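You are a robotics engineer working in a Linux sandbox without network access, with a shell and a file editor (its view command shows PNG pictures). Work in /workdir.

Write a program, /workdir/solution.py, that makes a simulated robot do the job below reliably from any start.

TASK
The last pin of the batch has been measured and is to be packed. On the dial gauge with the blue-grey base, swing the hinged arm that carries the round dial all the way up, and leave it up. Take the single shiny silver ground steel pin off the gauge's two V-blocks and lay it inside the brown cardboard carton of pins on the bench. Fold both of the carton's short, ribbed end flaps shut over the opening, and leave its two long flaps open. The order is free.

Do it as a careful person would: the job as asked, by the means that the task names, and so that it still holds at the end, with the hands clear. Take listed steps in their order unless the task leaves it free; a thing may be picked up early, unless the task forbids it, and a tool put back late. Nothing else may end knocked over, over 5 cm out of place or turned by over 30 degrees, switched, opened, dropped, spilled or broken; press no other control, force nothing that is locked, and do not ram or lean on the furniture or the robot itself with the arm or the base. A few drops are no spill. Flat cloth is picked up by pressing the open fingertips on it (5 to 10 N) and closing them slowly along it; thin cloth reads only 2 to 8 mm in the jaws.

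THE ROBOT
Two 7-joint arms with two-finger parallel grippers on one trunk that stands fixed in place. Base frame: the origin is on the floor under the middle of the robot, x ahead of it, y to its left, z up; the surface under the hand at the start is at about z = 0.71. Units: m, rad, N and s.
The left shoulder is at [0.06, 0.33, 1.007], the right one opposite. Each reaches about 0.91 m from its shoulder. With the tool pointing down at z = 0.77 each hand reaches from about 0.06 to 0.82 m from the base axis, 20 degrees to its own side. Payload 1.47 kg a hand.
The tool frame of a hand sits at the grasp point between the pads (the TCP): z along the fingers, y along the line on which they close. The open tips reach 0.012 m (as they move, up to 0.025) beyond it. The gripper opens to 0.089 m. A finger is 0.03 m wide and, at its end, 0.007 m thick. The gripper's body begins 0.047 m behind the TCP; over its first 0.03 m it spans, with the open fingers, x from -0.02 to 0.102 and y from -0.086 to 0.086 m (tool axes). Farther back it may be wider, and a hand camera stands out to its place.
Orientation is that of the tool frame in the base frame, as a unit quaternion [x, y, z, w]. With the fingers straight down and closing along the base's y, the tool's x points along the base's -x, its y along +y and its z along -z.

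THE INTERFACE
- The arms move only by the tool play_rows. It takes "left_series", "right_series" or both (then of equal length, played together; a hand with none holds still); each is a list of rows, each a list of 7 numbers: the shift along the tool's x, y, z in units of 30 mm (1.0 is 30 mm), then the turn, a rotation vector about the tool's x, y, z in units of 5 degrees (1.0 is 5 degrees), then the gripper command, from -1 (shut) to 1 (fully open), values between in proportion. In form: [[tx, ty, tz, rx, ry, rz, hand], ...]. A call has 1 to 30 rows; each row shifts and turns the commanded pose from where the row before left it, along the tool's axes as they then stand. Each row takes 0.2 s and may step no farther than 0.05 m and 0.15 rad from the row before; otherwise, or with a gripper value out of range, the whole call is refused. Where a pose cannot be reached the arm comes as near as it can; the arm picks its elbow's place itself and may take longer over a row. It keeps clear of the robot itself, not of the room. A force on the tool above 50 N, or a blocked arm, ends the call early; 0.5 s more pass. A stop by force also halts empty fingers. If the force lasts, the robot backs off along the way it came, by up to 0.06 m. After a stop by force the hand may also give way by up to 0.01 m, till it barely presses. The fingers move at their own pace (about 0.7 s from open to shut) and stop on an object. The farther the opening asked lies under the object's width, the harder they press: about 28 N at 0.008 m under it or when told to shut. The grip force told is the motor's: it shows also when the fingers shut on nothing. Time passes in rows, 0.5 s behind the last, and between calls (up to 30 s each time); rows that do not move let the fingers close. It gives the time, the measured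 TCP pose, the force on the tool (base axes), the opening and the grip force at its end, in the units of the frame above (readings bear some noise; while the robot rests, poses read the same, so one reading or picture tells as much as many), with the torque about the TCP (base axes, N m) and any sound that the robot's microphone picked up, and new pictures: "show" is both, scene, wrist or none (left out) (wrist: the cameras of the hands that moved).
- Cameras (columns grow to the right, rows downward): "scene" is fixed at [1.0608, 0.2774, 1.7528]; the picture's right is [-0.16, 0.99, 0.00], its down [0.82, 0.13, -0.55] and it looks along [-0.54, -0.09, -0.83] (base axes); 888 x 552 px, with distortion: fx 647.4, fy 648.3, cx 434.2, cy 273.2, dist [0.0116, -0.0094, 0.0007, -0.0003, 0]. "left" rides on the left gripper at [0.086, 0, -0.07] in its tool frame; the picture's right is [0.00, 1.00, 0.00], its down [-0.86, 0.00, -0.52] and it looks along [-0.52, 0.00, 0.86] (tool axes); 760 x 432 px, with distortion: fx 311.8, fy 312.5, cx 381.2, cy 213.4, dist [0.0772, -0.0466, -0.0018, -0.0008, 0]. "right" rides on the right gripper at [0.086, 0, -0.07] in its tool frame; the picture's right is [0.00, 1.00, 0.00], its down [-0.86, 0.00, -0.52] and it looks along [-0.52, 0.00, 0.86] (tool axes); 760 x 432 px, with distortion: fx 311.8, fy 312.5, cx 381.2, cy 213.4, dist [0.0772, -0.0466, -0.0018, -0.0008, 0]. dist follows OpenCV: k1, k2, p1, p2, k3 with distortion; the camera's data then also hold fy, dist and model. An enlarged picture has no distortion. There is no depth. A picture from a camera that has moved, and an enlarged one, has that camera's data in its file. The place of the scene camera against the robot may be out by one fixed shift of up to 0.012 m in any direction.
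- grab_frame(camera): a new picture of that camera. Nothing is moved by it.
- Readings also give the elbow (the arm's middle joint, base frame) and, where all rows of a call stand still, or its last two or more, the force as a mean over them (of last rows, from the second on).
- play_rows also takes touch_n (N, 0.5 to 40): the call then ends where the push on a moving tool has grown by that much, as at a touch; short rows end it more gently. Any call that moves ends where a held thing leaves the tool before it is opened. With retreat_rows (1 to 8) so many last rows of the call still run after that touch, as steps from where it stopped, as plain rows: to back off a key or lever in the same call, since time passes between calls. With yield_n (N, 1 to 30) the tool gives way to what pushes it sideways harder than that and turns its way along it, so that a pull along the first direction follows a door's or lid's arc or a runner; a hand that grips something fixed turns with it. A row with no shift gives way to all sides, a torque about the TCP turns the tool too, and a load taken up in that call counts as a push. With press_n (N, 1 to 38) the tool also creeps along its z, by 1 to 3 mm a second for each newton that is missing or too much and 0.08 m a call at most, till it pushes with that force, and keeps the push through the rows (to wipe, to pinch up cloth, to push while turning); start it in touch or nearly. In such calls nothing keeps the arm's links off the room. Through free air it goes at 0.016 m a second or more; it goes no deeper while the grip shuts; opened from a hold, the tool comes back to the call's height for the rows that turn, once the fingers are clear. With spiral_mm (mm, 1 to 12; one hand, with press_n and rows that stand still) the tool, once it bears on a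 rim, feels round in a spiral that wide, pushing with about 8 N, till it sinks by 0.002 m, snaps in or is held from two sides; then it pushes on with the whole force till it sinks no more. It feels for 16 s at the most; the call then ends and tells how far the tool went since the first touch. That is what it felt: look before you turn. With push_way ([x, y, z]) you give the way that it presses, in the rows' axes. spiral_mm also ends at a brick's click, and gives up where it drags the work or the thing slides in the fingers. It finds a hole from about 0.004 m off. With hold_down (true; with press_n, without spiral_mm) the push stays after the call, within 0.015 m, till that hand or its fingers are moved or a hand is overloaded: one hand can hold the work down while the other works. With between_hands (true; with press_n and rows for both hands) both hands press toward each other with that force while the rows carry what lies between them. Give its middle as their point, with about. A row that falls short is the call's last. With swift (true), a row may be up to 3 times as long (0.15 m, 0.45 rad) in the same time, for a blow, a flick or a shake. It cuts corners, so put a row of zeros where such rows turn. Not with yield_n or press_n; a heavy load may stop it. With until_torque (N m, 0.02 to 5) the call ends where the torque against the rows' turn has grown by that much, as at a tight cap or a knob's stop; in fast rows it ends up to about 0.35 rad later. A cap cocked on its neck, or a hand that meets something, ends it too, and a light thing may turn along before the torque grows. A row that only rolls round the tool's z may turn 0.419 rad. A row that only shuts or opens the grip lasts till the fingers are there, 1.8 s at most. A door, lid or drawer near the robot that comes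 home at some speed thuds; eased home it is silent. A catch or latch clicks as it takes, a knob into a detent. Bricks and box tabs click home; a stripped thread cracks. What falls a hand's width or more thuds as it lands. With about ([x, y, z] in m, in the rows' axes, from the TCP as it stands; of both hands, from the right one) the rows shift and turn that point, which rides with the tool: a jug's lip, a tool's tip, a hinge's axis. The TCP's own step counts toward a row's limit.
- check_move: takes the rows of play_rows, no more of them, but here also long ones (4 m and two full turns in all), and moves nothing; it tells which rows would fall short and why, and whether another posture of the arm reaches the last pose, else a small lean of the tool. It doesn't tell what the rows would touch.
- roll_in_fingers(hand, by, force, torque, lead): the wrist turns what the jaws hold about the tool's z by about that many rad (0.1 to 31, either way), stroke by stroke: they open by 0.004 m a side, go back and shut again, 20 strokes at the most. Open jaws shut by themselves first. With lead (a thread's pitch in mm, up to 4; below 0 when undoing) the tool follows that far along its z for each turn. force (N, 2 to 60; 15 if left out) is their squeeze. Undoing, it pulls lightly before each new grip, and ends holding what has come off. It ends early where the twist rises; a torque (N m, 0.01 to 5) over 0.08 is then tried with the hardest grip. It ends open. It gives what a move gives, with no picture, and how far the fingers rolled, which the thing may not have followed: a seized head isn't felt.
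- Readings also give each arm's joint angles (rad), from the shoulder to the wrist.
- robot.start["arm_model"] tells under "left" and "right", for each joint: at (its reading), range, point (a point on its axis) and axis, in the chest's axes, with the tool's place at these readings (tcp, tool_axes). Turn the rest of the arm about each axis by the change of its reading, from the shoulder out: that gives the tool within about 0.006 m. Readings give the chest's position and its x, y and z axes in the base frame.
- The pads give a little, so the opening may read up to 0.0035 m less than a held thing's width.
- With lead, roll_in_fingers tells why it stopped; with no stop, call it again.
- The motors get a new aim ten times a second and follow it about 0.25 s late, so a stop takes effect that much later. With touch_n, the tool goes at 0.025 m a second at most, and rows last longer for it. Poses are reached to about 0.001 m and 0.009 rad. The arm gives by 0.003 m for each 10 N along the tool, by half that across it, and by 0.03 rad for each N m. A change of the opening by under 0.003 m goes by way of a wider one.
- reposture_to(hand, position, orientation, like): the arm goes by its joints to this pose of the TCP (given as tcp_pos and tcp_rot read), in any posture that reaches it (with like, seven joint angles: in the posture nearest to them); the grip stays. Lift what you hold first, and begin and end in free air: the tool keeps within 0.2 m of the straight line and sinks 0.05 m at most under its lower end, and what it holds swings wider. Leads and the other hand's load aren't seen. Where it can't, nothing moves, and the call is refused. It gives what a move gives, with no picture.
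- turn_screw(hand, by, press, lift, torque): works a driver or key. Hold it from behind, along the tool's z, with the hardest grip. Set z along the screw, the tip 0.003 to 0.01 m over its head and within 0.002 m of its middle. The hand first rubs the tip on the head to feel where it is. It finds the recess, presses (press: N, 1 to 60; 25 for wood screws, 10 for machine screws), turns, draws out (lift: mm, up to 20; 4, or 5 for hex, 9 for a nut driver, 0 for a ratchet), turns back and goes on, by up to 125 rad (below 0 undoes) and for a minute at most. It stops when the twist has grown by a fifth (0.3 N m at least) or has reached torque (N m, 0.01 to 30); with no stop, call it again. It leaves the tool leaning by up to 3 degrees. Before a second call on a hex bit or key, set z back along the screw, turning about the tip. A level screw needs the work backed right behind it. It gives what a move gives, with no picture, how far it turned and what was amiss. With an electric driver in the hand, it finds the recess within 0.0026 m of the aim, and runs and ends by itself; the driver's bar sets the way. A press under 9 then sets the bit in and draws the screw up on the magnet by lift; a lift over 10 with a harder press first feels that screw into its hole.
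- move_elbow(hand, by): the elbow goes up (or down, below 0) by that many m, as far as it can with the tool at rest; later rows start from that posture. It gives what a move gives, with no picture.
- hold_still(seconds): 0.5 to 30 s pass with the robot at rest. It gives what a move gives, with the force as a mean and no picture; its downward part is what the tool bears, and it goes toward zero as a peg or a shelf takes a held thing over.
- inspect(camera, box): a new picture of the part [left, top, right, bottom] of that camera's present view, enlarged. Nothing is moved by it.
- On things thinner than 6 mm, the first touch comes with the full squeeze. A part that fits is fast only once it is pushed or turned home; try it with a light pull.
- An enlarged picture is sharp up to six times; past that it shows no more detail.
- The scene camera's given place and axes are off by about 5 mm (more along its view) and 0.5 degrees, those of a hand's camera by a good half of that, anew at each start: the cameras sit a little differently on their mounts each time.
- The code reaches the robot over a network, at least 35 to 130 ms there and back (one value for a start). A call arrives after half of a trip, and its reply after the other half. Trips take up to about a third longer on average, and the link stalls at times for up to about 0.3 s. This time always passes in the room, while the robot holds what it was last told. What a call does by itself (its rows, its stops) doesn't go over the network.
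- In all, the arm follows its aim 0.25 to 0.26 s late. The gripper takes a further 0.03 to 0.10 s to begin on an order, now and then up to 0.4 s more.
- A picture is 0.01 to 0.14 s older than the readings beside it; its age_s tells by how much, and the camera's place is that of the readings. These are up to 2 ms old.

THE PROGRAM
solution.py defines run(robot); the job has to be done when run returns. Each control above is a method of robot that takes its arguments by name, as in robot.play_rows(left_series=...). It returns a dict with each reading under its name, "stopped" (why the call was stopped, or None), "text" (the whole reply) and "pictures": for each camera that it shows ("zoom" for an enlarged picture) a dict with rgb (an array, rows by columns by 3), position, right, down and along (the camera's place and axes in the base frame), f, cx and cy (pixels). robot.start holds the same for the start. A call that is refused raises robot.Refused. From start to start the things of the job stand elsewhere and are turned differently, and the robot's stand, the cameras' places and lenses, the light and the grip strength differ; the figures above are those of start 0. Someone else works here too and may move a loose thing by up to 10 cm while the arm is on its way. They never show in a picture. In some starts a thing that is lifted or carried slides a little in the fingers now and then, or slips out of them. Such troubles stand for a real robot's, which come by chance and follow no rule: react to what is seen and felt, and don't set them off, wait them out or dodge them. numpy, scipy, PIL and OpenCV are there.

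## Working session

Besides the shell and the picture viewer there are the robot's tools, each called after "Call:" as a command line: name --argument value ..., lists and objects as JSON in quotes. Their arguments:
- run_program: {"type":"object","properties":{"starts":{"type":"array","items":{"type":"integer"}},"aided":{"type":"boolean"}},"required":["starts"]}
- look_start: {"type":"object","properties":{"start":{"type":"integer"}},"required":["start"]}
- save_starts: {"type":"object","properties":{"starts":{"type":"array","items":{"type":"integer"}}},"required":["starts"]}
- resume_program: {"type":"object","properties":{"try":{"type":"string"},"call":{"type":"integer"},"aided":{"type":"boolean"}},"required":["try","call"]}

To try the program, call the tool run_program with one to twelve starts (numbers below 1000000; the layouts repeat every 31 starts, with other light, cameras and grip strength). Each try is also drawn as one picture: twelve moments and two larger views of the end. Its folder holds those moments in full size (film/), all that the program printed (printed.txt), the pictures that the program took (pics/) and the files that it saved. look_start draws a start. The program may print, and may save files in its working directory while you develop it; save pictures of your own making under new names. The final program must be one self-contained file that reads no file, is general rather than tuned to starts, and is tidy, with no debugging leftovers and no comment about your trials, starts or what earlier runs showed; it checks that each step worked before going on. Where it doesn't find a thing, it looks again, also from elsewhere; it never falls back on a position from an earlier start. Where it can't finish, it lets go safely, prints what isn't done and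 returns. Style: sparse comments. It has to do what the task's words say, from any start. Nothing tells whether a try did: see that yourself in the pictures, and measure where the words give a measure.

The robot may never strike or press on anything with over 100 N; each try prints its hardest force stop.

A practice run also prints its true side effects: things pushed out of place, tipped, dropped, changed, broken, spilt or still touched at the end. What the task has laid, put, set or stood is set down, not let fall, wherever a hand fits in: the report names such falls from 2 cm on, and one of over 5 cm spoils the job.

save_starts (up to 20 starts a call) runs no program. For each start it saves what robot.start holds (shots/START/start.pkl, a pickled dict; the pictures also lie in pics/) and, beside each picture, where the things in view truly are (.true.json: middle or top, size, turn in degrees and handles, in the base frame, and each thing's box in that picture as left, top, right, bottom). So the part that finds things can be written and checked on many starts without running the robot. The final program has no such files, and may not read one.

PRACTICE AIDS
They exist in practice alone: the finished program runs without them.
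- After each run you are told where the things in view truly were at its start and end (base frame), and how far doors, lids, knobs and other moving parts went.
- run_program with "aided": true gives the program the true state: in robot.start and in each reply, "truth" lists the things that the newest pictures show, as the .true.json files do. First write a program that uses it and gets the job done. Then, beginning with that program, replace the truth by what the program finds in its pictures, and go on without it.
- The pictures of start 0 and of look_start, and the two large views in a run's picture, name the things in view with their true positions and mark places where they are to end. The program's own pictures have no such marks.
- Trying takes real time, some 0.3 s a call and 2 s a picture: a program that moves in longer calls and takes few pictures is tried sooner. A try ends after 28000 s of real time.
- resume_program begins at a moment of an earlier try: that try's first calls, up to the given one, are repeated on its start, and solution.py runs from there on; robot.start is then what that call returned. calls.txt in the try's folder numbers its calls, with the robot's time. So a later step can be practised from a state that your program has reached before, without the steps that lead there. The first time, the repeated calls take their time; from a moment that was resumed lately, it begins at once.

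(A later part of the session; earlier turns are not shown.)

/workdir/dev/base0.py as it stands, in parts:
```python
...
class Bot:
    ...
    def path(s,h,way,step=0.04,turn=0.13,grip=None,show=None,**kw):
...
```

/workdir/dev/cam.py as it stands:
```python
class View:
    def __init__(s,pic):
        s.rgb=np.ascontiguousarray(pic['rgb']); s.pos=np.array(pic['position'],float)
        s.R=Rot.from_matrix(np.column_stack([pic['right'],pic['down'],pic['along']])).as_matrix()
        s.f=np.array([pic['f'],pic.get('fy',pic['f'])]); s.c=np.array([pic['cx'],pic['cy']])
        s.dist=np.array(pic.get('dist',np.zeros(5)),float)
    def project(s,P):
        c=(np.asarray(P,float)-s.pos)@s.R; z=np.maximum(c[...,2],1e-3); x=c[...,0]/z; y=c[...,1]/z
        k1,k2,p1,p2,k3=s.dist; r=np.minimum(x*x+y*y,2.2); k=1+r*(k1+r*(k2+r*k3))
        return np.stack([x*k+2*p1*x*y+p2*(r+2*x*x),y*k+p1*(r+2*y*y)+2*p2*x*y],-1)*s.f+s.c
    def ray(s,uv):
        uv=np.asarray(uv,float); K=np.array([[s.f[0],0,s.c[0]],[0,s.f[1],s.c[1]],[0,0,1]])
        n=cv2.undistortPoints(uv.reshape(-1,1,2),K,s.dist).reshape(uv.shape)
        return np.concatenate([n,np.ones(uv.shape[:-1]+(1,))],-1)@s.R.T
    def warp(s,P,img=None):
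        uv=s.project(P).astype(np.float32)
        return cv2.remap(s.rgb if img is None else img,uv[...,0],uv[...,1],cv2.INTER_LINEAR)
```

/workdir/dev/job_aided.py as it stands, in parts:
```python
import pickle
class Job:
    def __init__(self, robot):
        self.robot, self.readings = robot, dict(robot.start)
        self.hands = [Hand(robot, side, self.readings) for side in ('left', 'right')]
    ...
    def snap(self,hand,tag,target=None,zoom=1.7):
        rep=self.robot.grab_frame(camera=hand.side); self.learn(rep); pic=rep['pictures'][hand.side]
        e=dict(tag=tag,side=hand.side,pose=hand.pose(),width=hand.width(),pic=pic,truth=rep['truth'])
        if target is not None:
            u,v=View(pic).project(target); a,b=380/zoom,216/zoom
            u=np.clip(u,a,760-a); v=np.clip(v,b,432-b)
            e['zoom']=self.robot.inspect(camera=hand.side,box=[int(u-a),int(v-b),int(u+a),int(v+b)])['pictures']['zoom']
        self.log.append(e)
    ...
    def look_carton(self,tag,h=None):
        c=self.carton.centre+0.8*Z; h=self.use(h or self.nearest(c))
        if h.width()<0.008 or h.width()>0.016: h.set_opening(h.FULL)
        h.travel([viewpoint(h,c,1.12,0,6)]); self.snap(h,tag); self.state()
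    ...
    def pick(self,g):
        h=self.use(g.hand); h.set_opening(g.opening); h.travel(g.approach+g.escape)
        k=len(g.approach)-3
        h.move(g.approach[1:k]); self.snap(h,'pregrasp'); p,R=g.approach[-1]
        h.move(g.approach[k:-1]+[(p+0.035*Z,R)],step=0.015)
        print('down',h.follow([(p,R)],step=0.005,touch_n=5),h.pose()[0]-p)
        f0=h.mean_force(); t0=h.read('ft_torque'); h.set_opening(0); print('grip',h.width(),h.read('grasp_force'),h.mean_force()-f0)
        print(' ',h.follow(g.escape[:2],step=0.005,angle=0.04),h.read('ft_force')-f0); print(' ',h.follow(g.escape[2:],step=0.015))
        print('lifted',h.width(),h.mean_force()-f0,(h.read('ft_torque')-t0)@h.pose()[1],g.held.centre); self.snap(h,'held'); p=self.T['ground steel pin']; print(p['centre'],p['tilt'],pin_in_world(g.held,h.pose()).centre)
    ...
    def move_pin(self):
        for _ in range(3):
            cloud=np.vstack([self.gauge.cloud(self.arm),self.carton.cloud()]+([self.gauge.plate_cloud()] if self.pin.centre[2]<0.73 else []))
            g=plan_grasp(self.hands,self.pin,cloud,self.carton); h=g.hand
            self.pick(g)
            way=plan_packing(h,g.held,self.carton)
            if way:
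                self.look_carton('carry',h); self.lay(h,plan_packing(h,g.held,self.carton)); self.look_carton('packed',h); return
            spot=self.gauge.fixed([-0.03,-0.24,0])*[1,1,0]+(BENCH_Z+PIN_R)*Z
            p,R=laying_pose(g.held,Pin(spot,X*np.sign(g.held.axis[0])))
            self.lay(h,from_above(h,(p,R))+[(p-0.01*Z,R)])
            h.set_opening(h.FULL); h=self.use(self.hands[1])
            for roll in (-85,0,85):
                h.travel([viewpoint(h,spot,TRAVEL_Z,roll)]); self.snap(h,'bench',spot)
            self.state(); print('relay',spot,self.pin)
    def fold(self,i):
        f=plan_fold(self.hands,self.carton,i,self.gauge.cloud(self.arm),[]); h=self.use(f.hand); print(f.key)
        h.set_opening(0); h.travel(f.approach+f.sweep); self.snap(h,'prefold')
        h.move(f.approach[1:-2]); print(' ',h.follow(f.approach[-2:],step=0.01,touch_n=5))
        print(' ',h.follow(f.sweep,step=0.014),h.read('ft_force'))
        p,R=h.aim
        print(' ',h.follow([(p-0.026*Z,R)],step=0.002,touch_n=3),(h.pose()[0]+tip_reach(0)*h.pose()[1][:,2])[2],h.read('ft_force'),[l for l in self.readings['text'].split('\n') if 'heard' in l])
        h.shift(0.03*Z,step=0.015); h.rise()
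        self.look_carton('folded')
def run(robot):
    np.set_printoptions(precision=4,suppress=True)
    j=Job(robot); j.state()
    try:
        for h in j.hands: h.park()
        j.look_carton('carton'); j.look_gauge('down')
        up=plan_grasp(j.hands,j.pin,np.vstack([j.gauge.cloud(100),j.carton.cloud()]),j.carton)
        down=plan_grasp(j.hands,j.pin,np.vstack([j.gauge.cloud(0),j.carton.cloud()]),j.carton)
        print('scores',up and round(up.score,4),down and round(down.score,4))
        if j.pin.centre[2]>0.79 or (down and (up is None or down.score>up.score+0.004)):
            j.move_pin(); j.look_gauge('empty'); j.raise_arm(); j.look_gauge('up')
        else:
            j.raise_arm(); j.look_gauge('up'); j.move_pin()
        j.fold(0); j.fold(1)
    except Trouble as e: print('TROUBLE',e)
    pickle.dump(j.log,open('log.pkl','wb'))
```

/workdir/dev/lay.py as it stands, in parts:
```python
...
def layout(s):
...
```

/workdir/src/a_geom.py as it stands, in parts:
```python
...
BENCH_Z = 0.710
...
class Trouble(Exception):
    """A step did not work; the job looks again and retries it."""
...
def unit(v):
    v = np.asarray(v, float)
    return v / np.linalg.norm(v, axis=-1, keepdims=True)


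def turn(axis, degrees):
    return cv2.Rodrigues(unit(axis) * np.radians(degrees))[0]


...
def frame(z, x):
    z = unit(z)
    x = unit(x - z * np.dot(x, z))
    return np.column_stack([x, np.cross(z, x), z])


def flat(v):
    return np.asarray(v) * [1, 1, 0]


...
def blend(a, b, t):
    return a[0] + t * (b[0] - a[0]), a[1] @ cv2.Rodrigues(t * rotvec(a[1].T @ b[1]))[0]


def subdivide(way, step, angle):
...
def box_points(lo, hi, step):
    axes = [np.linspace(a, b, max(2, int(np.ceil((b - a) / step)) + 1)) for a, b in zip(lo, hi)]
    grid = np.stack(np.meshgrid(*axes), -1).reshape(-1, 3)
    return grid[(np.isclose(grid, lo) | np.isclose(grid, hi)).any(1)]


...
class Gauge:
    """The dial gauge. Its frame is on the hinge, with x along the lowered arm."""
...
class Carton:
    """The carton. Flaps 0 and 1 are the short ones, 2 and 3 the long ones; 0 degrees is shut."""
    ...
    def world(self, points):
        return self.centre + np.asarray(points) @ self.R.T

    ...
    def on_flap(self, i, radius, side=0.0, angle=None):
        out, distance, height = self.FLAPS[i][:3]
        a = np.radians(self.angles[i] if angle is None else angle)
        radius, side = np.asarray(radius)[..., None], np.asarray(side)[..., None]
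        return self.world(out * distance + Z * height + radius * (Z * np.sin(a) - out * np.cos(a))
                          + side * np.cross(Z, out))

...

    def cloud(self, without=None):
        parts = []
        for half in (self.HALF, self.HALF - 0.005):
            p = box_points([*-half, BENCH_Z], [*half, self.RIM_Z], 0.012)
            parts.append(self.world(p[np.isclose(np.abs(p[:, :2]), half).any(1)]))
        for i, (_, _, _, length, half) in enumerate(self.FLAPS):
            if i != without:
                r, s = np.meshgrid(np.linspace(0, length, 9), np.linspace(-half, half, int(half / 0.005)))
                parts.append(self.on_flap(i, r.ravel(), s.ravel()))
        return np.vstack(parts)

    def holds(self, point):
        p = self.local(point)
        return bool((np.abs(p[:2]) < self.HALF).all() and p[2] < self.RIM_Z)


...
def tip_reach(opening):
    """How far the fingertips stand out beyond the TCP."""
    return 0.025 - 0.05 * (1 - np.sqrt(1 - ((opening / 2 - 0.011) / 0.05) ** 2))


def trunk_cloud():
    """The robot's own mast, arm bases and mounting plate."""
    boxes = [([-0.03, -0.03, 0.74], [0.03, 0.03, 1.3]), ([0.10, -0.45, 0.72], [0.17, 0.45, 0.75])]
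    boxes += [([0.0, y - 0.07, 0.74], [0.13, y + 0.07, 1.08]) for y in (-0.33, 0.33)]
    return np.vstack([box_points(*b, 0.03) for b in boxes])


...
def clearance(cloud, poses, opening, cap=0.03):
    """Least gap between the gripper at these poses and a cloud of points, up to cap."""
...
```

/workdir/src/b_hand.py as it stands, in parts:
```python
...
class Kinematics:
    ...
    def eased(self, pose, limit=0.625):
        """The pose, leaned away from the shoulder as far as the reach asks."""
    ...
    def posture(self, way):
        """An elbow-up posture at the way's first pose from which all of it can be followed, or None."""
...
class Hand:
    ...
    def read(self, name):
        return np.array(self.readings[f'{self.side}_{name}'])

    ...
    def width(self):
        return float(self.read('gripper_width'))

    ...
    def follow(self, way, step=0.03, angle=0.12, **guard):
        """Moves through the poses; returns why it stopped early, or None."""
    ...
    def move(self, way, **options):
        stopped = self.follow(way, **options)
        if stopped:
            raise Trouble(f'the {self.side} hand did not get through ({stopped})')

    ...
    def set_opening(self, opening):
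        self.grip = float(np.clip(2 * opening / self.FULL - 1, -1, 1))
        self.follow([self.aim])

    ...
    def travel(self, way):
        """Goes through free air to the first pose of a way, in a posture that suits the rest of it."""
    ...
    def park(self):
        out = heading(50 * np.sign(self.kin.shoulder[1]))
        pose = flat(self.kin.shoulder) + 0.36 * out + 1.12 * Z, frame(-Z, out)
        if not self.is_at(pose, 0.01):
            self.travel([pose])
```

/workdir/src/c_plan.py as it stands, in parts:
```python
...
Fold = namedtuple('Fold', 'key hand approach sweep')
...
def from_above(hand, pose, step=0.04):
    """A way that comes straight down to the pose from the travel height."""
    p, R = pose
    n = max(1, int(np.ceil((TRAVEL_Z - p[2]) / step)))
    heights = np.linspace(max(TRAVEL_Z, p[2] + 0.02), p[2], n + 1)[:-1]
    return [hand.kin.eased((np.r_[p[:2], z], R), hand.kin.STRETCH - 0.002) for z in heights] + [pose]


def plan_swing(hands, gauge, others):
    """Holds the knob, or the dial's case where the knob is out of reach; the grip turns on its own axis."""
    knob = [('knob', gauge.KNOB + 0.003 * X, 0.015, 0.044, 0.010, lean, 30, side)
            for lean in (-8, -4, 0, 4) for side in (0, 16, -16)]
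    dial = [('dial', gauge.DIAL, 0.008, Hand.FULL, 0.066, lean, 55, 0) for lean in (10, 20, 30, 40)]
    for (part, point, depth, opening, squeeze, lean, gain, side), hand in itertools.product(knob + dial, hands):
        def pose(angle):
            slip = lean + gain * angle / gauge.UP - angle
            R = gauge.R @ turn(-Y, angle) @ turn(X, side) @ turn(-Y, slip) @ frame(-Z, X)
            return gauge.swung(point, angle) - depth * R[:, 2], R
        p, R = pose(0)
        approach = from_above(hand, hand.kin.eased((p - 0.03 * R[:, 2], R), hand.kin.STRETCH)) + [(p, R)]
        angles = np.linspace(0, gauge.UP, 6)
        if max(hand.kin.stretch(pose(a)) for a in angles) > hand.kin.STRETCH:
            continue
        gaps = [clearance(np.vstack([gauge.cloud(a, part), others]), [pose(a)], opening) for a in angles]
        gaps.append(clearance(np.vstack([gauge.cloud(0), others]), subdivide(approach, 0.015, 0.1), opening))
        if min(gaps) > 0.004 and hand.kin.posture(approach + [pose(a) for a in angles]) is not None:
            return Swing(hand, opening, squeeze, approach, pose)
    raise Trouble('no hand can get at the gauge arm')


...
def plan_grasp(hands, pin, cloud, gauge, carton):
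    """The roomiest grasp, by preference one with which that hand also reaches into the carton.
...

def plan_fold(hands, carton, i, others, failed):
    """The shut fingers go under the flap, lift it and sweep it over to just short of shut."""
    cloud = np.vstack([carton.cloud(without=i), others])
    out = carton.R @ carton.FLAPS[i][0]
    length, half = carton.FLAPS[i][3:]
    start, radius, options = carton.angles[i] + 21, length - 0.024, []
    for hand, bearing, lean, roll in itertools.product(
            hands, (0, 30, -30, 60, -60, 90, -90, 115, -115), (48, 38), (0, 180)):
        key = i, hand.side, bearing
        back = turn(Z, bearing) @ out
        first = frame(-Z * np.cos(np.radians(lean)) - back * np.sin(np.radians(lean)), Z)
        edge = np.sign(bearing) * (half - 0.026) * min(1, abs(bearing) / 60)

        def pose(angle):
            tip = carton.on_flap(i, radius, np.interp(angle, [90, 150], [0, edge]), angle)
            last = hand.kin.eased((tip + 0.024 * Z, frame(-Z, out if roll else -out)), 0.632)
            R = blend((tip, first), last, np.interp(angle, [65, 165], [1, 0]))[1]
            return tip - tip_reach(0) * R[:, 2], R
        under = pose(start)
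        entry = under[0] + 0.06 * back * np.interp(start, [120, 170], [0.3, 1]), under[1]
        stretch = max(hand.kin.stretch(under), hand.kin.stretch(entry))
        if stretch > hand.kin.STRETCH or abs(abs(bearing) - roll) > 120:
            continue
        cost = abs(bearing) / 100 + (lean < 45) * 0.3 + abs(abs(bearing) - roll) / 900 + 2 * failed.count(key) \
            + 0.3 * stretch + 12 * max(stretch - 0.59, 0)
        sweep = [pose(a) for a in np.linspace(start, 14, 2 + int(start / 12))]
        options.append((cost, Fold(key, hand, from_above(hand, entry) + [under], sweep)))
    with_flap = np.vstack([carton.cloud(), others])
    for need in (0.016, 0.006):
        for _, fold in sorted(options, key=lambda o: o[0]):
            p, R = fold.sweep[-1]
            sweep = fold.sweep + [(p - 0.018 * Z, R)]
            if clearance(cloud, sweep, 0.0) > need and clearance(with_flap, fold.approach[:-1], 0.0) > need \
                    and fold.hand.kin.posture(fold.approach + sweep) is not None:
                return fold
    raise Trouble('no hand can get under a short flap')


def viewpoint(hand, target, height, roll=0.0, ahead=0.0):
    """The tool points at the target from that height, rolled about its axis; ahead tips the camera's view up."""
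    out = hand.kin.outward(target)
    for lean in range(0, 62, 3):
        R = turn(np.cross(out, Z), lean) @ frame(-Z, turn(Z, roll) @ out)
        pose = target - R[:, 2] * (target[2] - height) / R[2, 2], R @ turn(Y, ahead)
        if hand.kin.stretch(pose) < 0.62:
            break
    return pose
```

View /workdir/pics/m.png

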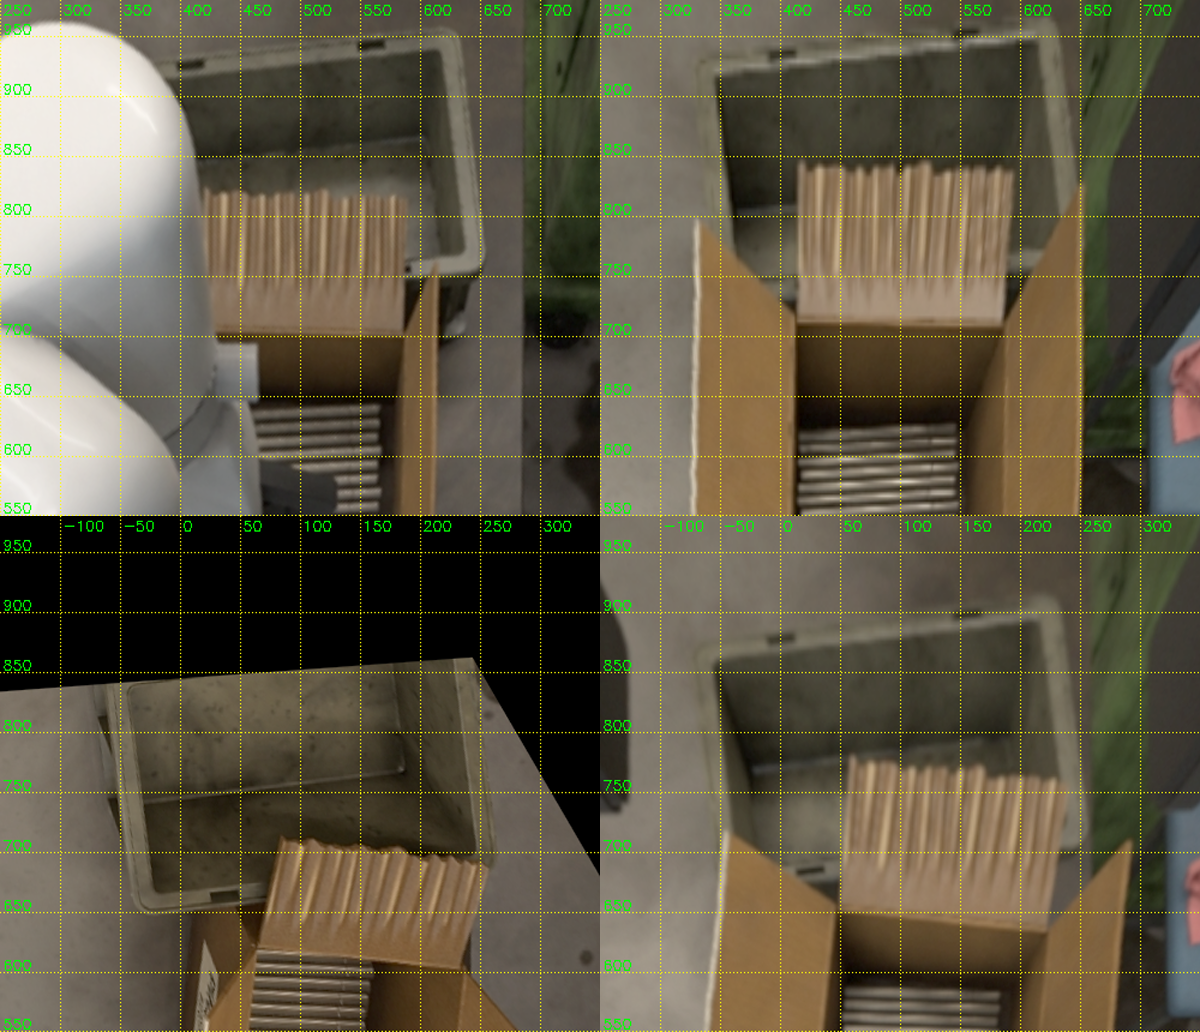

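```bash
cd /workdir/src; python3 - <<'E'
s=open('c_plan.py').read()
a=s.index('def plan_fold'); b=s.index('def viewpoint')
new='''def plan_fold(hands, carton, i, others, failed):
    """The shut fingers slip under the flap's edge, lift it and sweep it over to just short of shut."""
    cloud, flap = np.vstack([carton.cloud(without=i), others]), carton.flap_cloud(i, 0.004)
    out = carton.R @ carton.FLAPS[i][0]
    length, half = carton.FLAPS[i][3:]
    start = carton.angles[i]
    below = unit(carton.on_flap(i, length, 0, start + 1) - carton.on_flap(i, length, 0, start - 1))

    def pose(angle, hand, bearing, lean, roll):
        entering = np.interp(angle, [75, 125], [0, 1])
        radius = length - 0.024 + 0.013 * entering * (abs(bearing) < 45)
        side = np.clip(bearing / 60, -1, 1) * (half - 0.011) * entering
        tip = carton.on_flap(i, radius, side, angle)
        first = frame(-Z - np.tan(np.radians(lean)) * turn(Z, bearing) @ out, Z) @ turn(Z, roll)
        last = hand.kin.eased((tip + 0.024 * Z, frame(-Z, out * np.sign(first[:, 0] @ out))), 0.632)
        R = blend((tip, first), last, np.interp(angle, [65, 165], [1, 0]))[1]
        return tip - tip_reach(0) * R[:, 2], R

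    options = []
    for choice in itertools.product(hands, (0, 30, -30, 60, -60, 90, -90, 105, -105, 115, -115), (48, 38),
                                    (0, 20, -20, 45, -45)):
        hand, bearing, lean, roll = choice
        p, R = pose(start, *choice)
        stretch = hand.kin.stretch((p + 0.03 * below, R))
        if stretch < hand.kin.STRETCH:
            options.append((abs(bearing) / 100 + (48 - lean) / 30 + abs(roll) / 100 + 0.3 * stretch
                            + 12 * max(stretch - 0.59, 0) + 2 * failed.count((i, hand.side, bearing)), choice))
    options.sort(key=lambda o: o[0])
    for need, (_, choice) in itertools.product((0.016, 0.006), options):
        hand, bearing = choice[:2]
        p, R = pose(start, *choice)
        depths = [d for d in np.arange(0.015, 0.045, 0.003) if clearance(flap, [(p + d * below, R)], 0.0) > 0.001]
        if not depths:
            continue
        under = p + depths[0] * below, R
        entry = under[0] - 0.045 * R[:, 2] + 0.014 * unit(flat(-R[:, 2])) + 0.005 * below, R
        approach = from_above(hand, entry) + [under]
        if clearance(cloud, approach, 0.0) < need or clearance(flap, subdivide(approach[:-1], 0.015, 1), 0.0) < 0.008:
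            continue
        sweep = [pose(a, *choice) for a in np.linspace(start, 14, 2 + int(start / 12))]
        whole = sweep + [(sweep[-1][0] - 0.018 * Z, sweep[-1][1])]
        if clearance(cloud, whole, 0.0) > need and hand.kin.posture(approach + whole) is not None:
            return Fold((i, hand.side, bearing), hand, approach, sweep)
    raise Trouble('no hand can get under a short flap')


'''
open('c_plan.py','w').write(s[:a]+new+s[b:])
s=open('a_geom.py').read()
a=s.index('    def cloud(self, without=None):'); b=s.index('    def holds')
new='''    def flap_cloud(self, i, step=0.011):
        length, half = self.FLAPS[i][3:]
        r, s = np.meshgrid(np.linspace(0, length, int(length / step)), np.linspace(-half, half, int(2 * half / step)))
        return self.on_flap(i, r.ravel(), s.ravel())

    def cloud(self, without=None):
        parts = [self.flap_cloud(i) for i in range(4) if i != without]
        for half in (self.HALF, self.HALF - 0.005):
            p = box_points([*-half, BENCH_Z], [*half, self.RIM_Z], 0.012)
            parts.append(self.world(p[np.isclose(np.abs(p[:, :2]), half).any(1)]))
        return np.vstack(parts)

'''
open('a_geom.py','w').write(s[:a]+new+s[b:])
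E
cat > ../dev/tfold.py <<'E'
import sys,time; sys.path.insert(0,'/workdir/dev')
from lay import *
for f in ('a_geom','b_hand','c_plan'): exec(open(f'/workdir/src/{f}.py').read())
np.set_printoptions(precision=3,suppress=True)
for s in map(int,sys.argv[1:]) if sys.argv[1:] else range(31):
    L=layout(s); d=start(s); hands=[Hand(None,h,d) for h in('left','right')]
    g=Gauge(*L['gauge']); c=Carton(L['carton'][0],L['carton'][1],np.degrees(L['carton'][2]),[170,178,136,99])
    t=time.time(); o=f'{s}: '
    for i in (0,1):
        try:
            F=plan_fold(hands,c,i,np.vstack([g.cloud(100),trunk_cloud()]),[]); p,R=F.approach[-1]
            cl=np.vstack([c.cloud(without=i),g.cloud(100),trunk_cloud()])
            o+=f' | {F.key[1][0]}{F.key[2]} lean{np.degrees(np.arccos(-R[2,2])):.0f} roll{np.degrees(np.arctan2(-R[2,1],R[2,0])):.0f} tipz {(p+tip_reach(0)*R[:,2])[2]:.3f} gap {1000*clearance(cl,F.approach+F.sweep,0):.0f}'; c.angles[i]=0
        except Trouble as e: o+=' | '+str(e)
    print(o,f'{time.time()-t:.1f}s',flush=True)
E
python3 ../dev/tfold.py
```

```text
0:  | l0 lean48 roll-0 tipz 0.807 gap 30 | r0 lean48 roll-0 tipz 0.788 gap 30 0.2s
1:  | r0 lean48 roll-0 tipz 0.807 gap 30 | l0 lean48 roll-0 tipz 0.788 gap 30 0.2s
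2:  | l0 lean48 roll-0 tipz 0.807 gap 30 | r0 lean48 roll-0 tipz 0.788 gap 30 0.3s
3:  | l30 lean48 roll-0 tipz 0.804 gap 30 | r0 lean48 roll-0 tipz 0.788 gap 30 0.2s
4:  | r0 lean48 roll-0 tipz 0.807 gap 30 | l0 lean48 roll-0 tipz 0.788 gap 30 0.2s
5:  | l0 lean48 roll-0 tipz 0.807 gap 30 | r0 lean48 roll-0 tipz 0.788 gap 30 0.2s
6:  | r0 lean48 roll-0 tipz 0.807 gap 30 | l0 lean38 roll-0 tipz 0.779 gap 30 0.2s
7:  | l0 lean48 roll-0 tipz 0.807 gap 20 | r0 lean48 roll-0 tipz 0.788 gap 30 0.2s
8:  | l0 lean48 roll-0 tipz 0.807 gap 30 | r0 lean48 roll-0 tipz 0.788 gap 30 0.2s
9:  | no hand can get under a short flap | r30 lean48 roll20 tipz 0.785 gap 30 0.6s
10:  | r-90 lean48 roll-0 tipz 0.796 gap 19 | l-90 lean48 roll-0 tipz 0.785 gap 21 0.6s
11:  | r0 lean48 roll-0 tipz 0.807 gap 30 | l0 lean48 roll-0 tipz 0.788 gap 30 0.2s
12:  | r0 lean48 roll0 tipz 0.807 gap 30 | l0 lean38 roll-0 tipz 0.779 gap 30 0.2s
13:  | l0 lean48 roll0 tipz 0.807 gap 30 | r0 lean48 roll0 tipz 0.788 gap 30 0.2s
14:  | r0 lean48 roll-0 tipz 0.807 gap 30 | l0 lean48 roll-0 tipz 0.788 gap 30 0.2s
15:  | l0 lean48 roll-0 tipz 0.807 gap 24 | r0 lean48 roll-0 tipz 0.788 gap 30 0.2s
16:  | r-30 lean48 roll0 tipz 0.804 gap 30 | l0 lean48 roll0 tipz 0.788 gap 30 0.2s
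17:  | l0 lean48 roll-0 tipz 0.807 gap 30 | r0 lean48 roll-0 tipz 0.788 gap 30 0.2s
18:  | l0 lean48 roll-0 tipz 0.807 gap 30 | r0 lean48 roll-0 tipz 0.788 gap 30 0.2s
19:  | l0 lean48 roll-0 tipz 0.807 gap 30 | r0 lean48 roll-0 tipz 0.788 gap 30 0.3s
20:  | l0 lean48 roll-0 tipz 0.807 gap 30 | r0 lean48 roll-0 tipz 0.788 gap 30 0.3s
21:  | l0 lean48 roll0 tipz 0.807 gap 30 | r-30 lean48 roll20 tipz 0.785 gap 30 0.3s
22:  | l0 lean48 roll-0 tipz 0.807 gap 30 | r0 lean48 roll-0 tipz 0.788 gap 30 0.3s
23:  | r-30 lean48 roll0 tipz 0.804 gap 30 | l0 lean48 roll-0 tipz 0.788 gap 30 0.3s
24:  | l0 lean48 roll-0 tipz 0.807 gap 30 | r0 lean48 roll-0 tipz 0.788 gap 30 0.3s
25:  | r0 lean48 roll-0 tipz 0.807 gap 30 | l0 lean48 roll-0 tipz 0.788 gap 30 0.2s
26:  | l30 lean48 roll0 tipz 0.804 gap 21 | r0 lean48 roll-0 tipz 0.788 gap 30 0.2s
27:  | r0 lean48 roll-0 tipz 0.807 gap 30 | l0 lean48 roll-0 tipz 0.788 gap 30 0.2s
28:  | l0 lean48 roll0 tipz 0.807 gap 30 | r0 lean48 roll0 tipz 0.788 gap 30 0.3s
29:  | r0 lean48 roll-0 tipz 0.807 gap 30 | l0 lean38 roll-0 tipz 0.779 gap 30 0.2s
30:  | r0 lean48 roll-0 tipz 0.807 gap 30 | l0 lean48 roll-0 tipz 0.788 gap 30 0.2s
```

```bash
cd /workdir/dev; cat > t.py <<'E'
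import sys,time; sys.path.insert(0,'/workdir/dev')
from lay import *
for f in ('a_geom','b_hand','c_plan'): exec(open(f'/workdir/src/{f}.py').read())
np.set_printoptions(precision=3,suppress=True)
s=9
L=layout(s); d=start(s); hands=[Hand(None,h,d) for h in('left','right')]
g=Gauge(*L['gauge']); carton=Carton(L['carton'][0],L['carton'][1],np.degrees(L['carton'][2]),[170,178,136,99]); i=0
cloud, flap = carton.cloud(without=i), carton.flap_cloud(i, 0.004)
out = carton.R @ carton.FLAPS[i][0]; length, half = carton.FLAPS[i][3:]; start = carton.angles[i]
below = unit(carton.on_flap(i, length, 0, start + 1) - carton.on_flap(i, length, 0, start - 1))
hand=hands[1]
for bearing in (90,100,105,110,115,125):
  for lean in (48,38,30):
    for roll in (0,45,-45,90,-90,135,-135,180):
      for rad in (0.078,):
        tip=carton.on_flap(i,rad,np.sign(bearing)*(half-0.011),start)
        R=frame(-Z - np.tan(np.radians(lean)) * turn(Z, bearing) @ out, Z) @ turn(Z, roll)
        p=tip-tip_reach(0)*R[:,2]
        depths = [d for d in np.arange(0.015, 0.06, 0.003) if clearance(flap, [(p + d * below, R)], 0.0) > 0.001]
        if not depths: continue
        u=p+depths[0]*below,R
        st=hand.kin.stretch(u)
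        if st<0.655: print(bearing,lean,roll,'d%.3f st%.3f gap%.3f'%(depths[0],st,clearance(cloud,[u],0)))
E
python3 t.py | awk '{split($6,a,"gap"); if (a[2]>-0.002) print}'
```

```text
90 48 0 d0.036 st0.652 gap0.027
90 48 45 d0.036 st0.652 gap0.026
90 48 -45 d0.033 st0.651 gap0.015
90 48 -90 d0.030 st0.651 gap0.022
90 48 135 d0.033 st0.651 gap0.015
90 48 -135 d0.036 st0.652 gap0.026
90 48 180 d0.036 st0.652 gap0.027
90 38 0 d0.042 st0.648 gap0.028
90 38 -90 d0.039 st0.647 gap0.024
90 38 180 d0.042 st0.648 gap0.028
90 30 0 d0.057 st0.647 gap0.030
90 30 180 d0.057 st0.647 gap0.030
100 48 0 d0.036 st0.617 gap0.012
100 48 45 d0.036 st0.617 gap0.009
100 48 -45 d0.033 st0.616 gap0.006
100 48 -90 d0.033 st0.616 gap0.008
100 48 135 d0.033 st0.616 gap0.006
100 48 -135 d0.036 st0.617 gap0.009
100 48 180 d0.036 st0.617 gap0.012
100 38 0 d0.051 st0.620 gap0.015
100 38 180 d0.051 st0.620 gap0.015
105 48 0 d0.036 st0.600 gap0.004
105 48 45 d0.036 st0.600 gap0.001
105 48 -45 d0.036 st0.600 gap0.002
105 48 -90 d0.033 st0.599 gap-0.001
105 48 135 d0.036 st0.600 gap0.002
105 48 -135 d0.036 st0.600 gap0.001
105 48 180 d0.036 st0.600 gap0.004
105 38 0 d0.054 st0.607 gap0.007
105 38 180 d0.054 st0.607 gap0.007
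```

```bash
cd /workdir/src; python3 - <<'E'
s=open('c_plan.py').read()
s=s.replace('''    for choice in itertools.product(hands, (0, 30, -30, 60, -60, 90, -90, 105, -105, 115, -115), (48, 38),
                                    (0, 20, -20, 45, -45)):
''','''    bearings = {side * b for b in (0, 30, 60, 90, 96, 102, 110) for side in (1, -1)}
    for choice in itertools.product(hands, sorted(bearings), (48, 38), (0, 20, -20)):
''')
open('c_plan.py','w').write(s)
E
python3 ../dev/tfold.py 9 10 21
```

```text
9:  | r96 lean48 roll-0 tipz 0.796 gap 12 | r30 lean48 roll20 tipz 0.785 gap 30 0.5s
10:  | r-90 lean48 roll-0 tipz 0.796 gap 19 | l-90 lean48 roll-0 tipz 0.785 gap 21 0.5s
21:  | l0 lean48 roll0 tipz 0.807 gap 30 | r-30 lean48 roll20 tipz 0.785 gap 30 0.2s
```

```bash
cd /workdir/dev; python3 - <<'E'
s=open('job_aided.py').read()
s=s.replace("import pickle\n","import pickle\nOUT=[]\ndef print(*a): OUT.append(' '.join(map(str,a)))\n")
s=s.replace("h.travel(g.approach+g.escape)","h.travel(g.approach+g.strokes[:1]+g.escape)")
s=s.replace("""        print(' ',h.follow(g.escape[:2]""","""        for stroke in g.strokes:
            print(' draw',h.follow([stroke],step=0.005,touch_n=8),h.read('ft_force')-f0)
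            h.set_opening(g.opening); print(' back',h.follow([(p,R)],step=0.005,touch_n=5),h.read('ft_force')-f0); self.snap(h,'fed'); q=self.T['ground steel pin']; print('  pin',(np.array(q['centre'])-p)@R,q['yaw'])
            h.set_opening(0); print(' regrip',h.width())
        print(' ',h.follow(g.escape[:2]""")
s=s.replace("plan_grasp(self.hands,self.pin,cloud,self.carton)","plan_grasp(self.hands,self.pin,cloud,self.gauge,self.carton)")
s=s.replace("j.carton.cloud()]),j.carton)","j.carton.cloud()]),j.gauge,j.carton)")
s=s.replace("self.gauge.cloud(self.arm),[]); h=","np.vstack([self.gauge.cloud(self.arm),trunk_cloud()]),[]); h=")
s=s.replace("h.move(f.approach[1:-2]); print(' ',h.follow(f.approach[-2:],step=0.01,touch_n=5))","h.move(f.approach[1:-2],step=0.02); print(' ',h.follow(f.approach[-2:],step=0.005,touch_n=4),h.read('ft_force'))")
s=s.replace("        self.look_carton('folded')\n","        c0=self.carton.pose; self.look_carton('folded'); print('  carton moved',self.carton.pose-c0,self.carton.angles)\n")
s=s.replace("        for h in j.hands: h.park()\n","        for h in j.hands: h.park()\n        rep=robot.grab_frame(camera='scene'); j.log.append(dict(tag='parked',side='scene',pic=rep['pictures']['scene'],truth=rep['truth']))\n")
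s=s.replace("    pickle.dump(j.log,open('log.pkl','wb'))","    except Exception:\n        import traceback; print(traceback.format_exc())\n    pickle.dump(j.log,open('log.pkl','wb')); open('out.txt','w').write('\\n'.join(OUT)+'\\n')")
open('job_aided.py','w').write(s)
E
cd ../src; sed -i 's/Hand.FULL, 0.066, lean/Hand.FULL, 0.067, lean/' c_plan.py
cat > /workdir/dev/build_aided.sh <<'E'
cd /workdir/src; cat a_geom.py b_hand.py c_plan.py ../dev/cam.py ../dev/job_aided.py | sed 's/Rot\.from/Rotation.from/' > ../solution.py
E
sh /workdir/dev/build_aided.sh; python3 -c "exec(open('/workdir/solution.py').read())"; df -h /workdir | tail -1; du -sh /workdir/runs/*
```

```text
/dev/vda        252G  1.7G   80G   3% /
1.5M	/workdir/runs/002_start1
9.5M	/workdir/runs/004_start1
9.7M	/workdir/runs/005_start22
16M	/workdir/runs/006_start22
36M	/workdir/runs/007_start1
48M	/workdir/runs/007_start21
```

Call:
run_program --starts '[4,2,9,30]' --aided true

```text
start 4: the program ran to its end; ended at 182 s after 106 calls; force stops 0; side effects: none; picture: runs/008_start4/film.png
truly, at the start (base frame, m): comparator arm middle [0.768, 0.42, 0.833], turned to -0.0 degrees (shut 0.0, open 100.0); ground steel pin middle [0.726, 0.438, 0.738], turned -114.0 degrees; pin carton outer short flap middle [0.602, -0.348, 0.826], turned to 170.2 degrees (shut 0.0, open 140.0); pin carton inner short flap middle [0.57, 0.043, 0.819], turned to 178.2 degrees (shut 0.0, open 140.0); pin carton plain flap middle [0.494, -0.161, 0.866], turned to 99.0 degrees (shut 0.0, open 140.0); degreaser spray bottle trigger middle [0.55, 0.771, 0.89], turned to -0.0 degrees (shut 0.0, open 20.0); pin carton middle [0.586, -0.153, 0.765], turned 95.0 degrees; pin carton taped flap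 middle [0.703, -0.143, 0.852], turned to 136.2 degrees (shut 0.0, open 140.0); unground steel pin middle [0.59, -0.14, 0.73], turned -171.0 degrees; unground steel pin middle [0.591, -0.153, 0.73], turned -171.0 degrees; unground steel pin middle [0.594, -0.165, 0.73], turned -171.0 degrees; unground steel pin middle [0.594, -0.177, 0.73], turned -171.0 degrees; unground steel pin middle [0.585, -0.11, 0.72], turned -171.0 degrees; unground steel pin middle [0.585, -0.085, 0.72], turned -171.0 degrees; unground steel pin middle [0.588, -0.122, 0.72], turned -171.0 degrees; unground steel pin middle [0.587, -0.097, 0.72], turned -171.0 degrees
truly, at the end (base frame, m): comparator arm middle [0.63, 0.42, 0.867], turned to 100.0 degrees (shut 0.0, open 100.0); ground steel pin middle [0.583, -0.112, 0.739], turned 95.0 degrees; pin carton top [0.586, -0.153, 0.714], turned 95.0 degrees; pin carton outer short flap middle [0.594, -0.245, 0.818], turned to -0.0 degrees (shut 0.0, open 140.0); pin carton inner short flap middle [0.578, -0.061, 0.818], turned to -0.0 degrees (shut 0.0, open 140.0); pin carton plain flap middle [0.494, -0.161, 0.866], turned to 99.1 degrees (shut 0.0, open 140.0); pin carton taped flap middle [0.703, -0.143, 0.852], turned to 136.6 degrees (shut 0.0, open 140.0); pin carton middle [0.586, -0.153, 0.765], turned 95.0 degrees; degreaser spray bottle trigger middle [0.55, 0.771, 0.89], turned to -0.0 degrees (shut 0.0, open 20.0); unground steel pin middle [0.591, -0.153, 0.73], turned -171.0 degrees; unground steel pin middle [0.594, -0.165, 0.73], turned -171.0 degrees; unground steel pin middle [0.59, -0.14, 0.73], turned -171.0 degrees; unground steel pin middle [0.594, -0.177, 0.73], turned -171.0 degrees; unground steel pin middle [0.594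, -0.19, 0.73], turned -171.0 degrees; unground steel pin middle [0.593, -0.202, 0.73], turned -171.0 degrees; unground steel pin middle [0.598, -0.214, 0.73], turned -171.0 degrees
truly, parts that move: comparator arm turns from 0 (shut) to 100 (open) degrees: -0 at the start, -0 to 100 on the way, 100 at the end; pin carton outer short flap turns from 0 (shut) to 140 (open) degrees: 170.2 at the start, -0 to 170.3 on the way, -0 at the end; pin carton inner short flap turns from 0 (shut) to 140 (open) degrees: 178.2 at the start, -0 to 178.5 on the way, -0 at the end; pin carton plain flap turns from 0 (shut) to 140 (open) degrees: 99 at the start, 99 to 99.1 on the way, 99.1 at the end; degreaser spray bottle trigger turns from 0 (shut) to 20 (open) degrees: -0 at the start, -0 to -0 on the way, -0 at the end; pin carton taped flap turns from 0 (shut) to 140 (open) degrees: 136.2 at the start, 136.2 to 136.6 on the way, 136.6 at the end; driving dog screw turns from 0 (shut) to 450 (open) degrees: 0 at the start, 0 to 0 on the way, 0 at the end; comparator plunger slides from 0 (shut) to 5 (open) mm: -0 at the start, -0 to -0 on the way, -0 at the end

start 2: the program ran to its end; ended at 174 s after 104 calls; force stops 0; side effects: none; picture: runs/008_start2/film.png
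truly, at the start (base frame, m): comparator arm middle [0.668, 0.37, 0.833], turned to -0.0 degrees (shut 0.0, open 100.0); ground steel pin middle [0.613, 0.365, 0.802], turned -88.0 degrees; pin carton top [0.551, -0.222, 0.714], turned -88.0 degrees; pin carton outer short flap middle [0.542, -0.027, 0.827], turned to 170.0 degrees (shut 0.0, open 140.0); pin carton inner short flap middle [0.559, -0.418, 0.819], turned to 178.0 degrees (shut 0.0, open 140.0); degreaser spray bottle trigger middle [0.45, 0.721, 0.89], turned to -0.0 degrees (shut 0.0, open 20.0); pin carton taped flap middle [0.434, -0.227, 0.853], turned to 136.0 degrees (shut 0.0, open 140.0); degreaser spray bottle middle [0.46, 0.75, 0.822], turned 70.0 degrees; pin carton plain flap middle [0.643, -0.218, 0.866], turned to 99.0 degrees (shut 0.0, open 140.0); oil tin middle [0.47, 0.62, 0.745], turned -90.0 degrees; pin carton middle [0.551, -0.222, 0.765], turned -88.0 degrees
truly, at the end (base frame, m): comparator arm middle [0.53, 0.37, 0.867], turned to 100.0 degrees (shut 0.0, open 100.0); ground steel pin middle [0.551, -0.202, 0.742], turned 92.0 degrees; pin carton top [0.551, -0.222, 0.714], turned -88.0 degrees; pin carton outer short flap middle [0.547, -0.13, 0.818], turned to -0.0 degrees (shut 0.0, open 140.0); pin carton inner short flap middle [0.555, -0.315, 0.818], turned to -0.0 degrees (shut 0.0, open 140.0); pin carton plain flap middle [0.643, -0.218, 0.866], turned to 99.1 degrees (shut 0.0, open 140.0); pin carton taped flap middle [0.433, -0.227, 0.852], turned to 136.5 degrees (shut 0.0, open 140.0); degreaser spray bottle trigger middle [0.45, 0.721, 0.89], turned to -0.0 degrees (shut 0.0, open 20.0); pin carton middle [0.551, -0.222, 0.765], turned -88.0 degrees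; unground steel pin middle [0.546, -0.222, 0.73], turned 6.0 degrees; unground steel pin middle [0.544, -0.21, 0.73], turned 6.0 degrees; unground steel pin middle [0.546, -0.235, 0.73], turned 6.0 degrees; unground steel pin middle [0.544, -0.198, 0.73], turned 6.0 degrees; unground steel pin middle [0.544, -0.185, 0.73], turned 6.0 degrees; unground steel pin middle [0.546, -0.173, 0.73], turned 6.0 degrees; unground steel pin middle [0.541, -0.161, 0.73], turned 6.0 degrees
truly, parts that move: comparator arm turns from 0 (shut) to 100 (open) degrees: -0 at the start, -0 to 100 on the way, 100 at the end; pin carton outer short flap turns from 0 (shut) to 140 (open) degrees: 170 at the start, -0 to 170.1 on the way, -0 at the end; pin carton inner short flap turns from 0 (shut) to 140 (open) degrees: 178 at the start, -0 to 178.3 on the way, -0 at the end; degreaser spray bottle trigger turns from 0 (shut) to 20 (open) degrees: -0 at the start, -0 to -0 on the way, -0 at the end; pin carton taped flap turns from 0 (shut) to 140 (open) degrees: 136 at the start, 136 to 136.5 on the way, 136.5 at the end; pin carton plain flap turns from 0 (shut) to 140 (open) degrees: 99 at the start, 99 to 99.1 on the way, 99.1 at the end; comparator needle turns from -140 (shut) to 140 (open) degrees: -135 at the start, -135.1 to -135 on the way, -135 at the end; driving dog screw turns from 0 (shut) to 450 (open) degrees: 0 at the start, 0 to 0 on the way, 0 at the end

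start 9: the program ran to its end; ended at 189 s after 116 calls; force stops 0; side effects: none; picture: runs/008_start9/film.png
truly, at the start (base frame, m): comparator arm middle [0.718, 0.07, 0.833], turned to -0.0 degrees (shut 0.0, open 100.0); ground steel pin middle [0.649, 0.037, 0.738], turned 54.0 degrees; pin carton top [0.549, -0.495, 0.714], turned 179.0 degrees; pin carton outer short flap middle [0.745, -0.498, 0.827], turned to 170.2 degrees (shut 0.0, open 140.0); pin carton inner short flap middle [0.353, -0.492, 0.819], turned to 178.2 degrees (shut 0.0, open 140.0); degreaser spray bottle trigger middle [0.5, 0.421, 0.89], turned to -0.0 degrees (shut 0.0, open 20.0); degreaser spray bottle middle [0.51, 0.45, 0.822], turned 70.0 degrees; pin carton taped flap middle [0.551, -0.377, 0.852], turned to 136.2 degrees (shut 0.0, open 140.0); oil can middle [0.54, 0.62, 0.803], turned -70.0 degrees; oil tin middle [0.52, 0.32, 0.745], turned -90.0 degrees; pin carton plain flap middle [0.548, -0.587, 0.866], turned to 99.0 degrees (shut 0.0, open 140.0); paint brush middle [0.64, 0.38, 0.718], turned 88.0 degrees
truly, at the end (base frame, m): comparator arm middle [0.58, 0.07, 0.867], turned to 100.0 degrees (shut 0.0, open 100.0); ground steel pin middle [0.55, -0.495, 0.742], turned 179.0 degrees; pin carton top [0.549, -0.495, 0.714], turned 179.0 degrees; pin carton outer short flap middle [0.642, -0.496, 0.818], turned to -0.0 degrees (shut 0.0, open 140.0); pin carton inner short flap middle [0.457, -0.494, 0.818], turned to -0.0 degrees (shut 0.0, open 140.0); pin carton plain flap middle [0.548, -0.588, 0.866], turned to 99.1 degrees (shut 0.0, open 140.0); pin carton taped flap middle [0.551, -0.377, 0.852], turned to 136.6 degrees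 (shut 0.0, open 140.0); degreaser spray bottle trigger middle [0.5, 0.421, 0.89], turned to -0.0 degrees (shut 0.0, open 20.0); pin carton middle [0.549, -0.495, 0.765], turned 179.0 degrees; unground steel pin middle [0.549, -0.49, 0.73], turned -87.0 degrees; unground steel pin middle [0.561, -0.488, 0.73], turned -87.0 degrees; unground steel pin middle [0.536, -0.489, 0.73], turned -87.0 degrees; unground steel pin middle [0.574, -0.49, 0.73], turned -87.0 degrees; unground steel pin middle [0.586, -0.49, 0.73], turned -87.0 degrees; unground steel pin middle [0.599, -0.493, 0.73], turned -87.0 degrees; unground steel pin middle [0.611, -0.489, 0.73], turned -87.0 degrees
truly, parts that move: comparator arm turns from 0 (shut) to 100 (open) degrees: -0 at the start, -0 to 100 on the way, 100 at the end; pin carton outer short flap turns from 0 (shut) to 140 (open) degrees: 170.2 at the start, -0 to 170.3 on the way, -0 at the end; pin carton inner short flap turns from 0 (shut) to 140 (open) degrees: 178.2 at the start, -0 to 178.5 on the way, -0 at the end; degreaser spray bottle trigger turns from 0 (shut) to 20 (open) degrees: -0 at the start, -0 to -0 on the way, -0 at the end; pin carton taped flap turns from 0 (shut) to 140 (open) degrees: 136.2 at the start, 136.2 to 136.6 on the way, 136.6 at the end; pin carton plain flap turns from 0 (shut) to 140 (open) degrees: 99 at the start, 99 to 99.1 on the way, 99.1 at the end; driving dog screw turns from 0 (shut) to 450 (open) degrees: 0 at the start, 0 to 0 on the way, 0 at the end; comparator plunger slides from 0 (shut) to 5 (open) mm: -0 at the start, -0 to -0 on the way, -0 at the end

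start 30: the program ran to its end; ended at 167 s after 96 calls; force stops 0; side effects: none; picture: runs/008_start30/film.png
truly, at the start (base frame, m): comparator arm middle [0.668, 0.42, 0.833], turned to -0.0 degrees (shut 0.0, open 100.0); ground steel pin middle [0.66, 0.343, 0.738], turned 175.0 degrees; pin carton top [0.463, -0.178, 0.714], turned 79.0 degrees; pin carton outer short flap middle [0.425, -0.37, 0.827], turned to 170.2 degrees (shut 0.0, open 140.0); pin carton inner short flap middle [0.501, 0.015, 0.819], turned to 178.2 degrees (shut 0.0, open 140.0); pin carton plain flap middle [0.372, -0.16, 0.866], turned to 99.0 degrees (shut 0.0, open 140.0); pin carton taped flap middle [0.578, -0.201, 0.852], turned to 136.2 degrees (shut 0.0, open 140.0); pin carton middle [0.463, -0.178, 0.765], turned 79.0 degrees; unground steel pin middle [0.468, -0.179, 0.73], turned 173.0 degrees; unground steel pin middle [0.471, -0.167, 0.73], turned 173.0 degrees; unground steel pin middle [0.467, -0.191, 0.73], turned 173.0 degrees; unground steel pin middle [0.464, -0.203, 0.73], turned 173.0 degrees; unground steel pin middle [0.461, -0.216, 0.73], turned 173.0 degrees; unground steel pin middle [0.456, -0.227, 0.73], turned 173.0 degrees; unground steel pin middle [0.458, -0.24, 0.73], turned 173.0 degrees; unground steel pin middle [0.455, -0.252, 0.73], turned 173.0 degrees
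truly, at the end (base frame, m): comparator arm middle [0.53, 0.42, 0.867], turned to 100.0 degrees (shut 0.0, open 100.0); ground steel pin middle [0.463, -0.18, 0.742], turned 79.0 degrees; pin carton top [0.463, -0.178, 0.714], turned 79.0 degrees; pin carton outer short flap middle [0.445, -0.269, 0.818], turned to -0.0 degrees (shut 0.0, open 140.0); pin carton inner short flap middle [0.481, -0.087, 0.818], turned to -0.0 degrees (shut 0.0, open 140.0); pin carton plain flap middle [0.372, -0.16, 0.866], turned to 99.1 degrees (shut 0.0, open 140.0); pin carton taped flap middle [0.579, -0.201, 0.852], turned to 136.6 degrees (shut 0.0, open 140.0); degreaser spray bottle trigger middle [0.45, 0.771, 0.89], turned to -0.0 degrees (shut 0.0, open 20.0); pin carton middle [0.463, -0.178, 0.765], turned 79.0 degrees; comparator needle middle [0.524, 0.412, 0.878], turned to -135.0 degrees (shut -140.0, open 140.0); unground steel pin middle [0.468, -0.179, 0.73], turned 173.0 degrees; unground steel pin middle [0.467, -0.191, 0.73], turned 173.0 degrees; unground steel pin middle [0.471, -0.167, 0.73], turned 173.0 degrees; unground steel pin middle [0.464, -0.203, 0.73], turned 173.0 degrees; unground steel pin middle [0.461, -0.216, 0.73], turned 173.0 degrees; unground steel pin middle [0.456, -0.227, 0.73], turned 173.0 degrees
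truly, parts that move: comparator arm turns from 0 (shut) to 100 (open) degrees: -0 at the start, -0 to 100 on the way, 100 at the end; pin carton outer short flap turns from 0 (shut) to 140 (open) degrees: 170.2 at the start, -0 to 170.3 on the way, -0 at the end; pin carton inner short flap turns from 0 (shut) to 140 (open) degrees: 178.2 at the start, -0 to 178.5 on the way, -0 at the end; pin carton plain flap turns from 0 (shut) to 140 (open) degrees: 99 at the start, 99 to 99.1 on the way, 99.1 at the end; pin carton taped flap turns from 0 (shut) to 140 (open) degrees: 136.2 at the start, 136.2 to 136.6 on the way, 136.6 at the end; degreaser spray bottle trigger turns from 0 (shut) to 20 (open) degrees: -0 at the start, -0 to -0 on the way, -0 at the end; comparator needle turns from -140 (shut) to 140 (open) degrees: -135 at the start, -135.1 to -135 on the way, -135 at the end; comparator plunger slides from 0 (shut) to 5 (open) mm: -0 at the start, -0 to -0 on the way, -0 at the end
```

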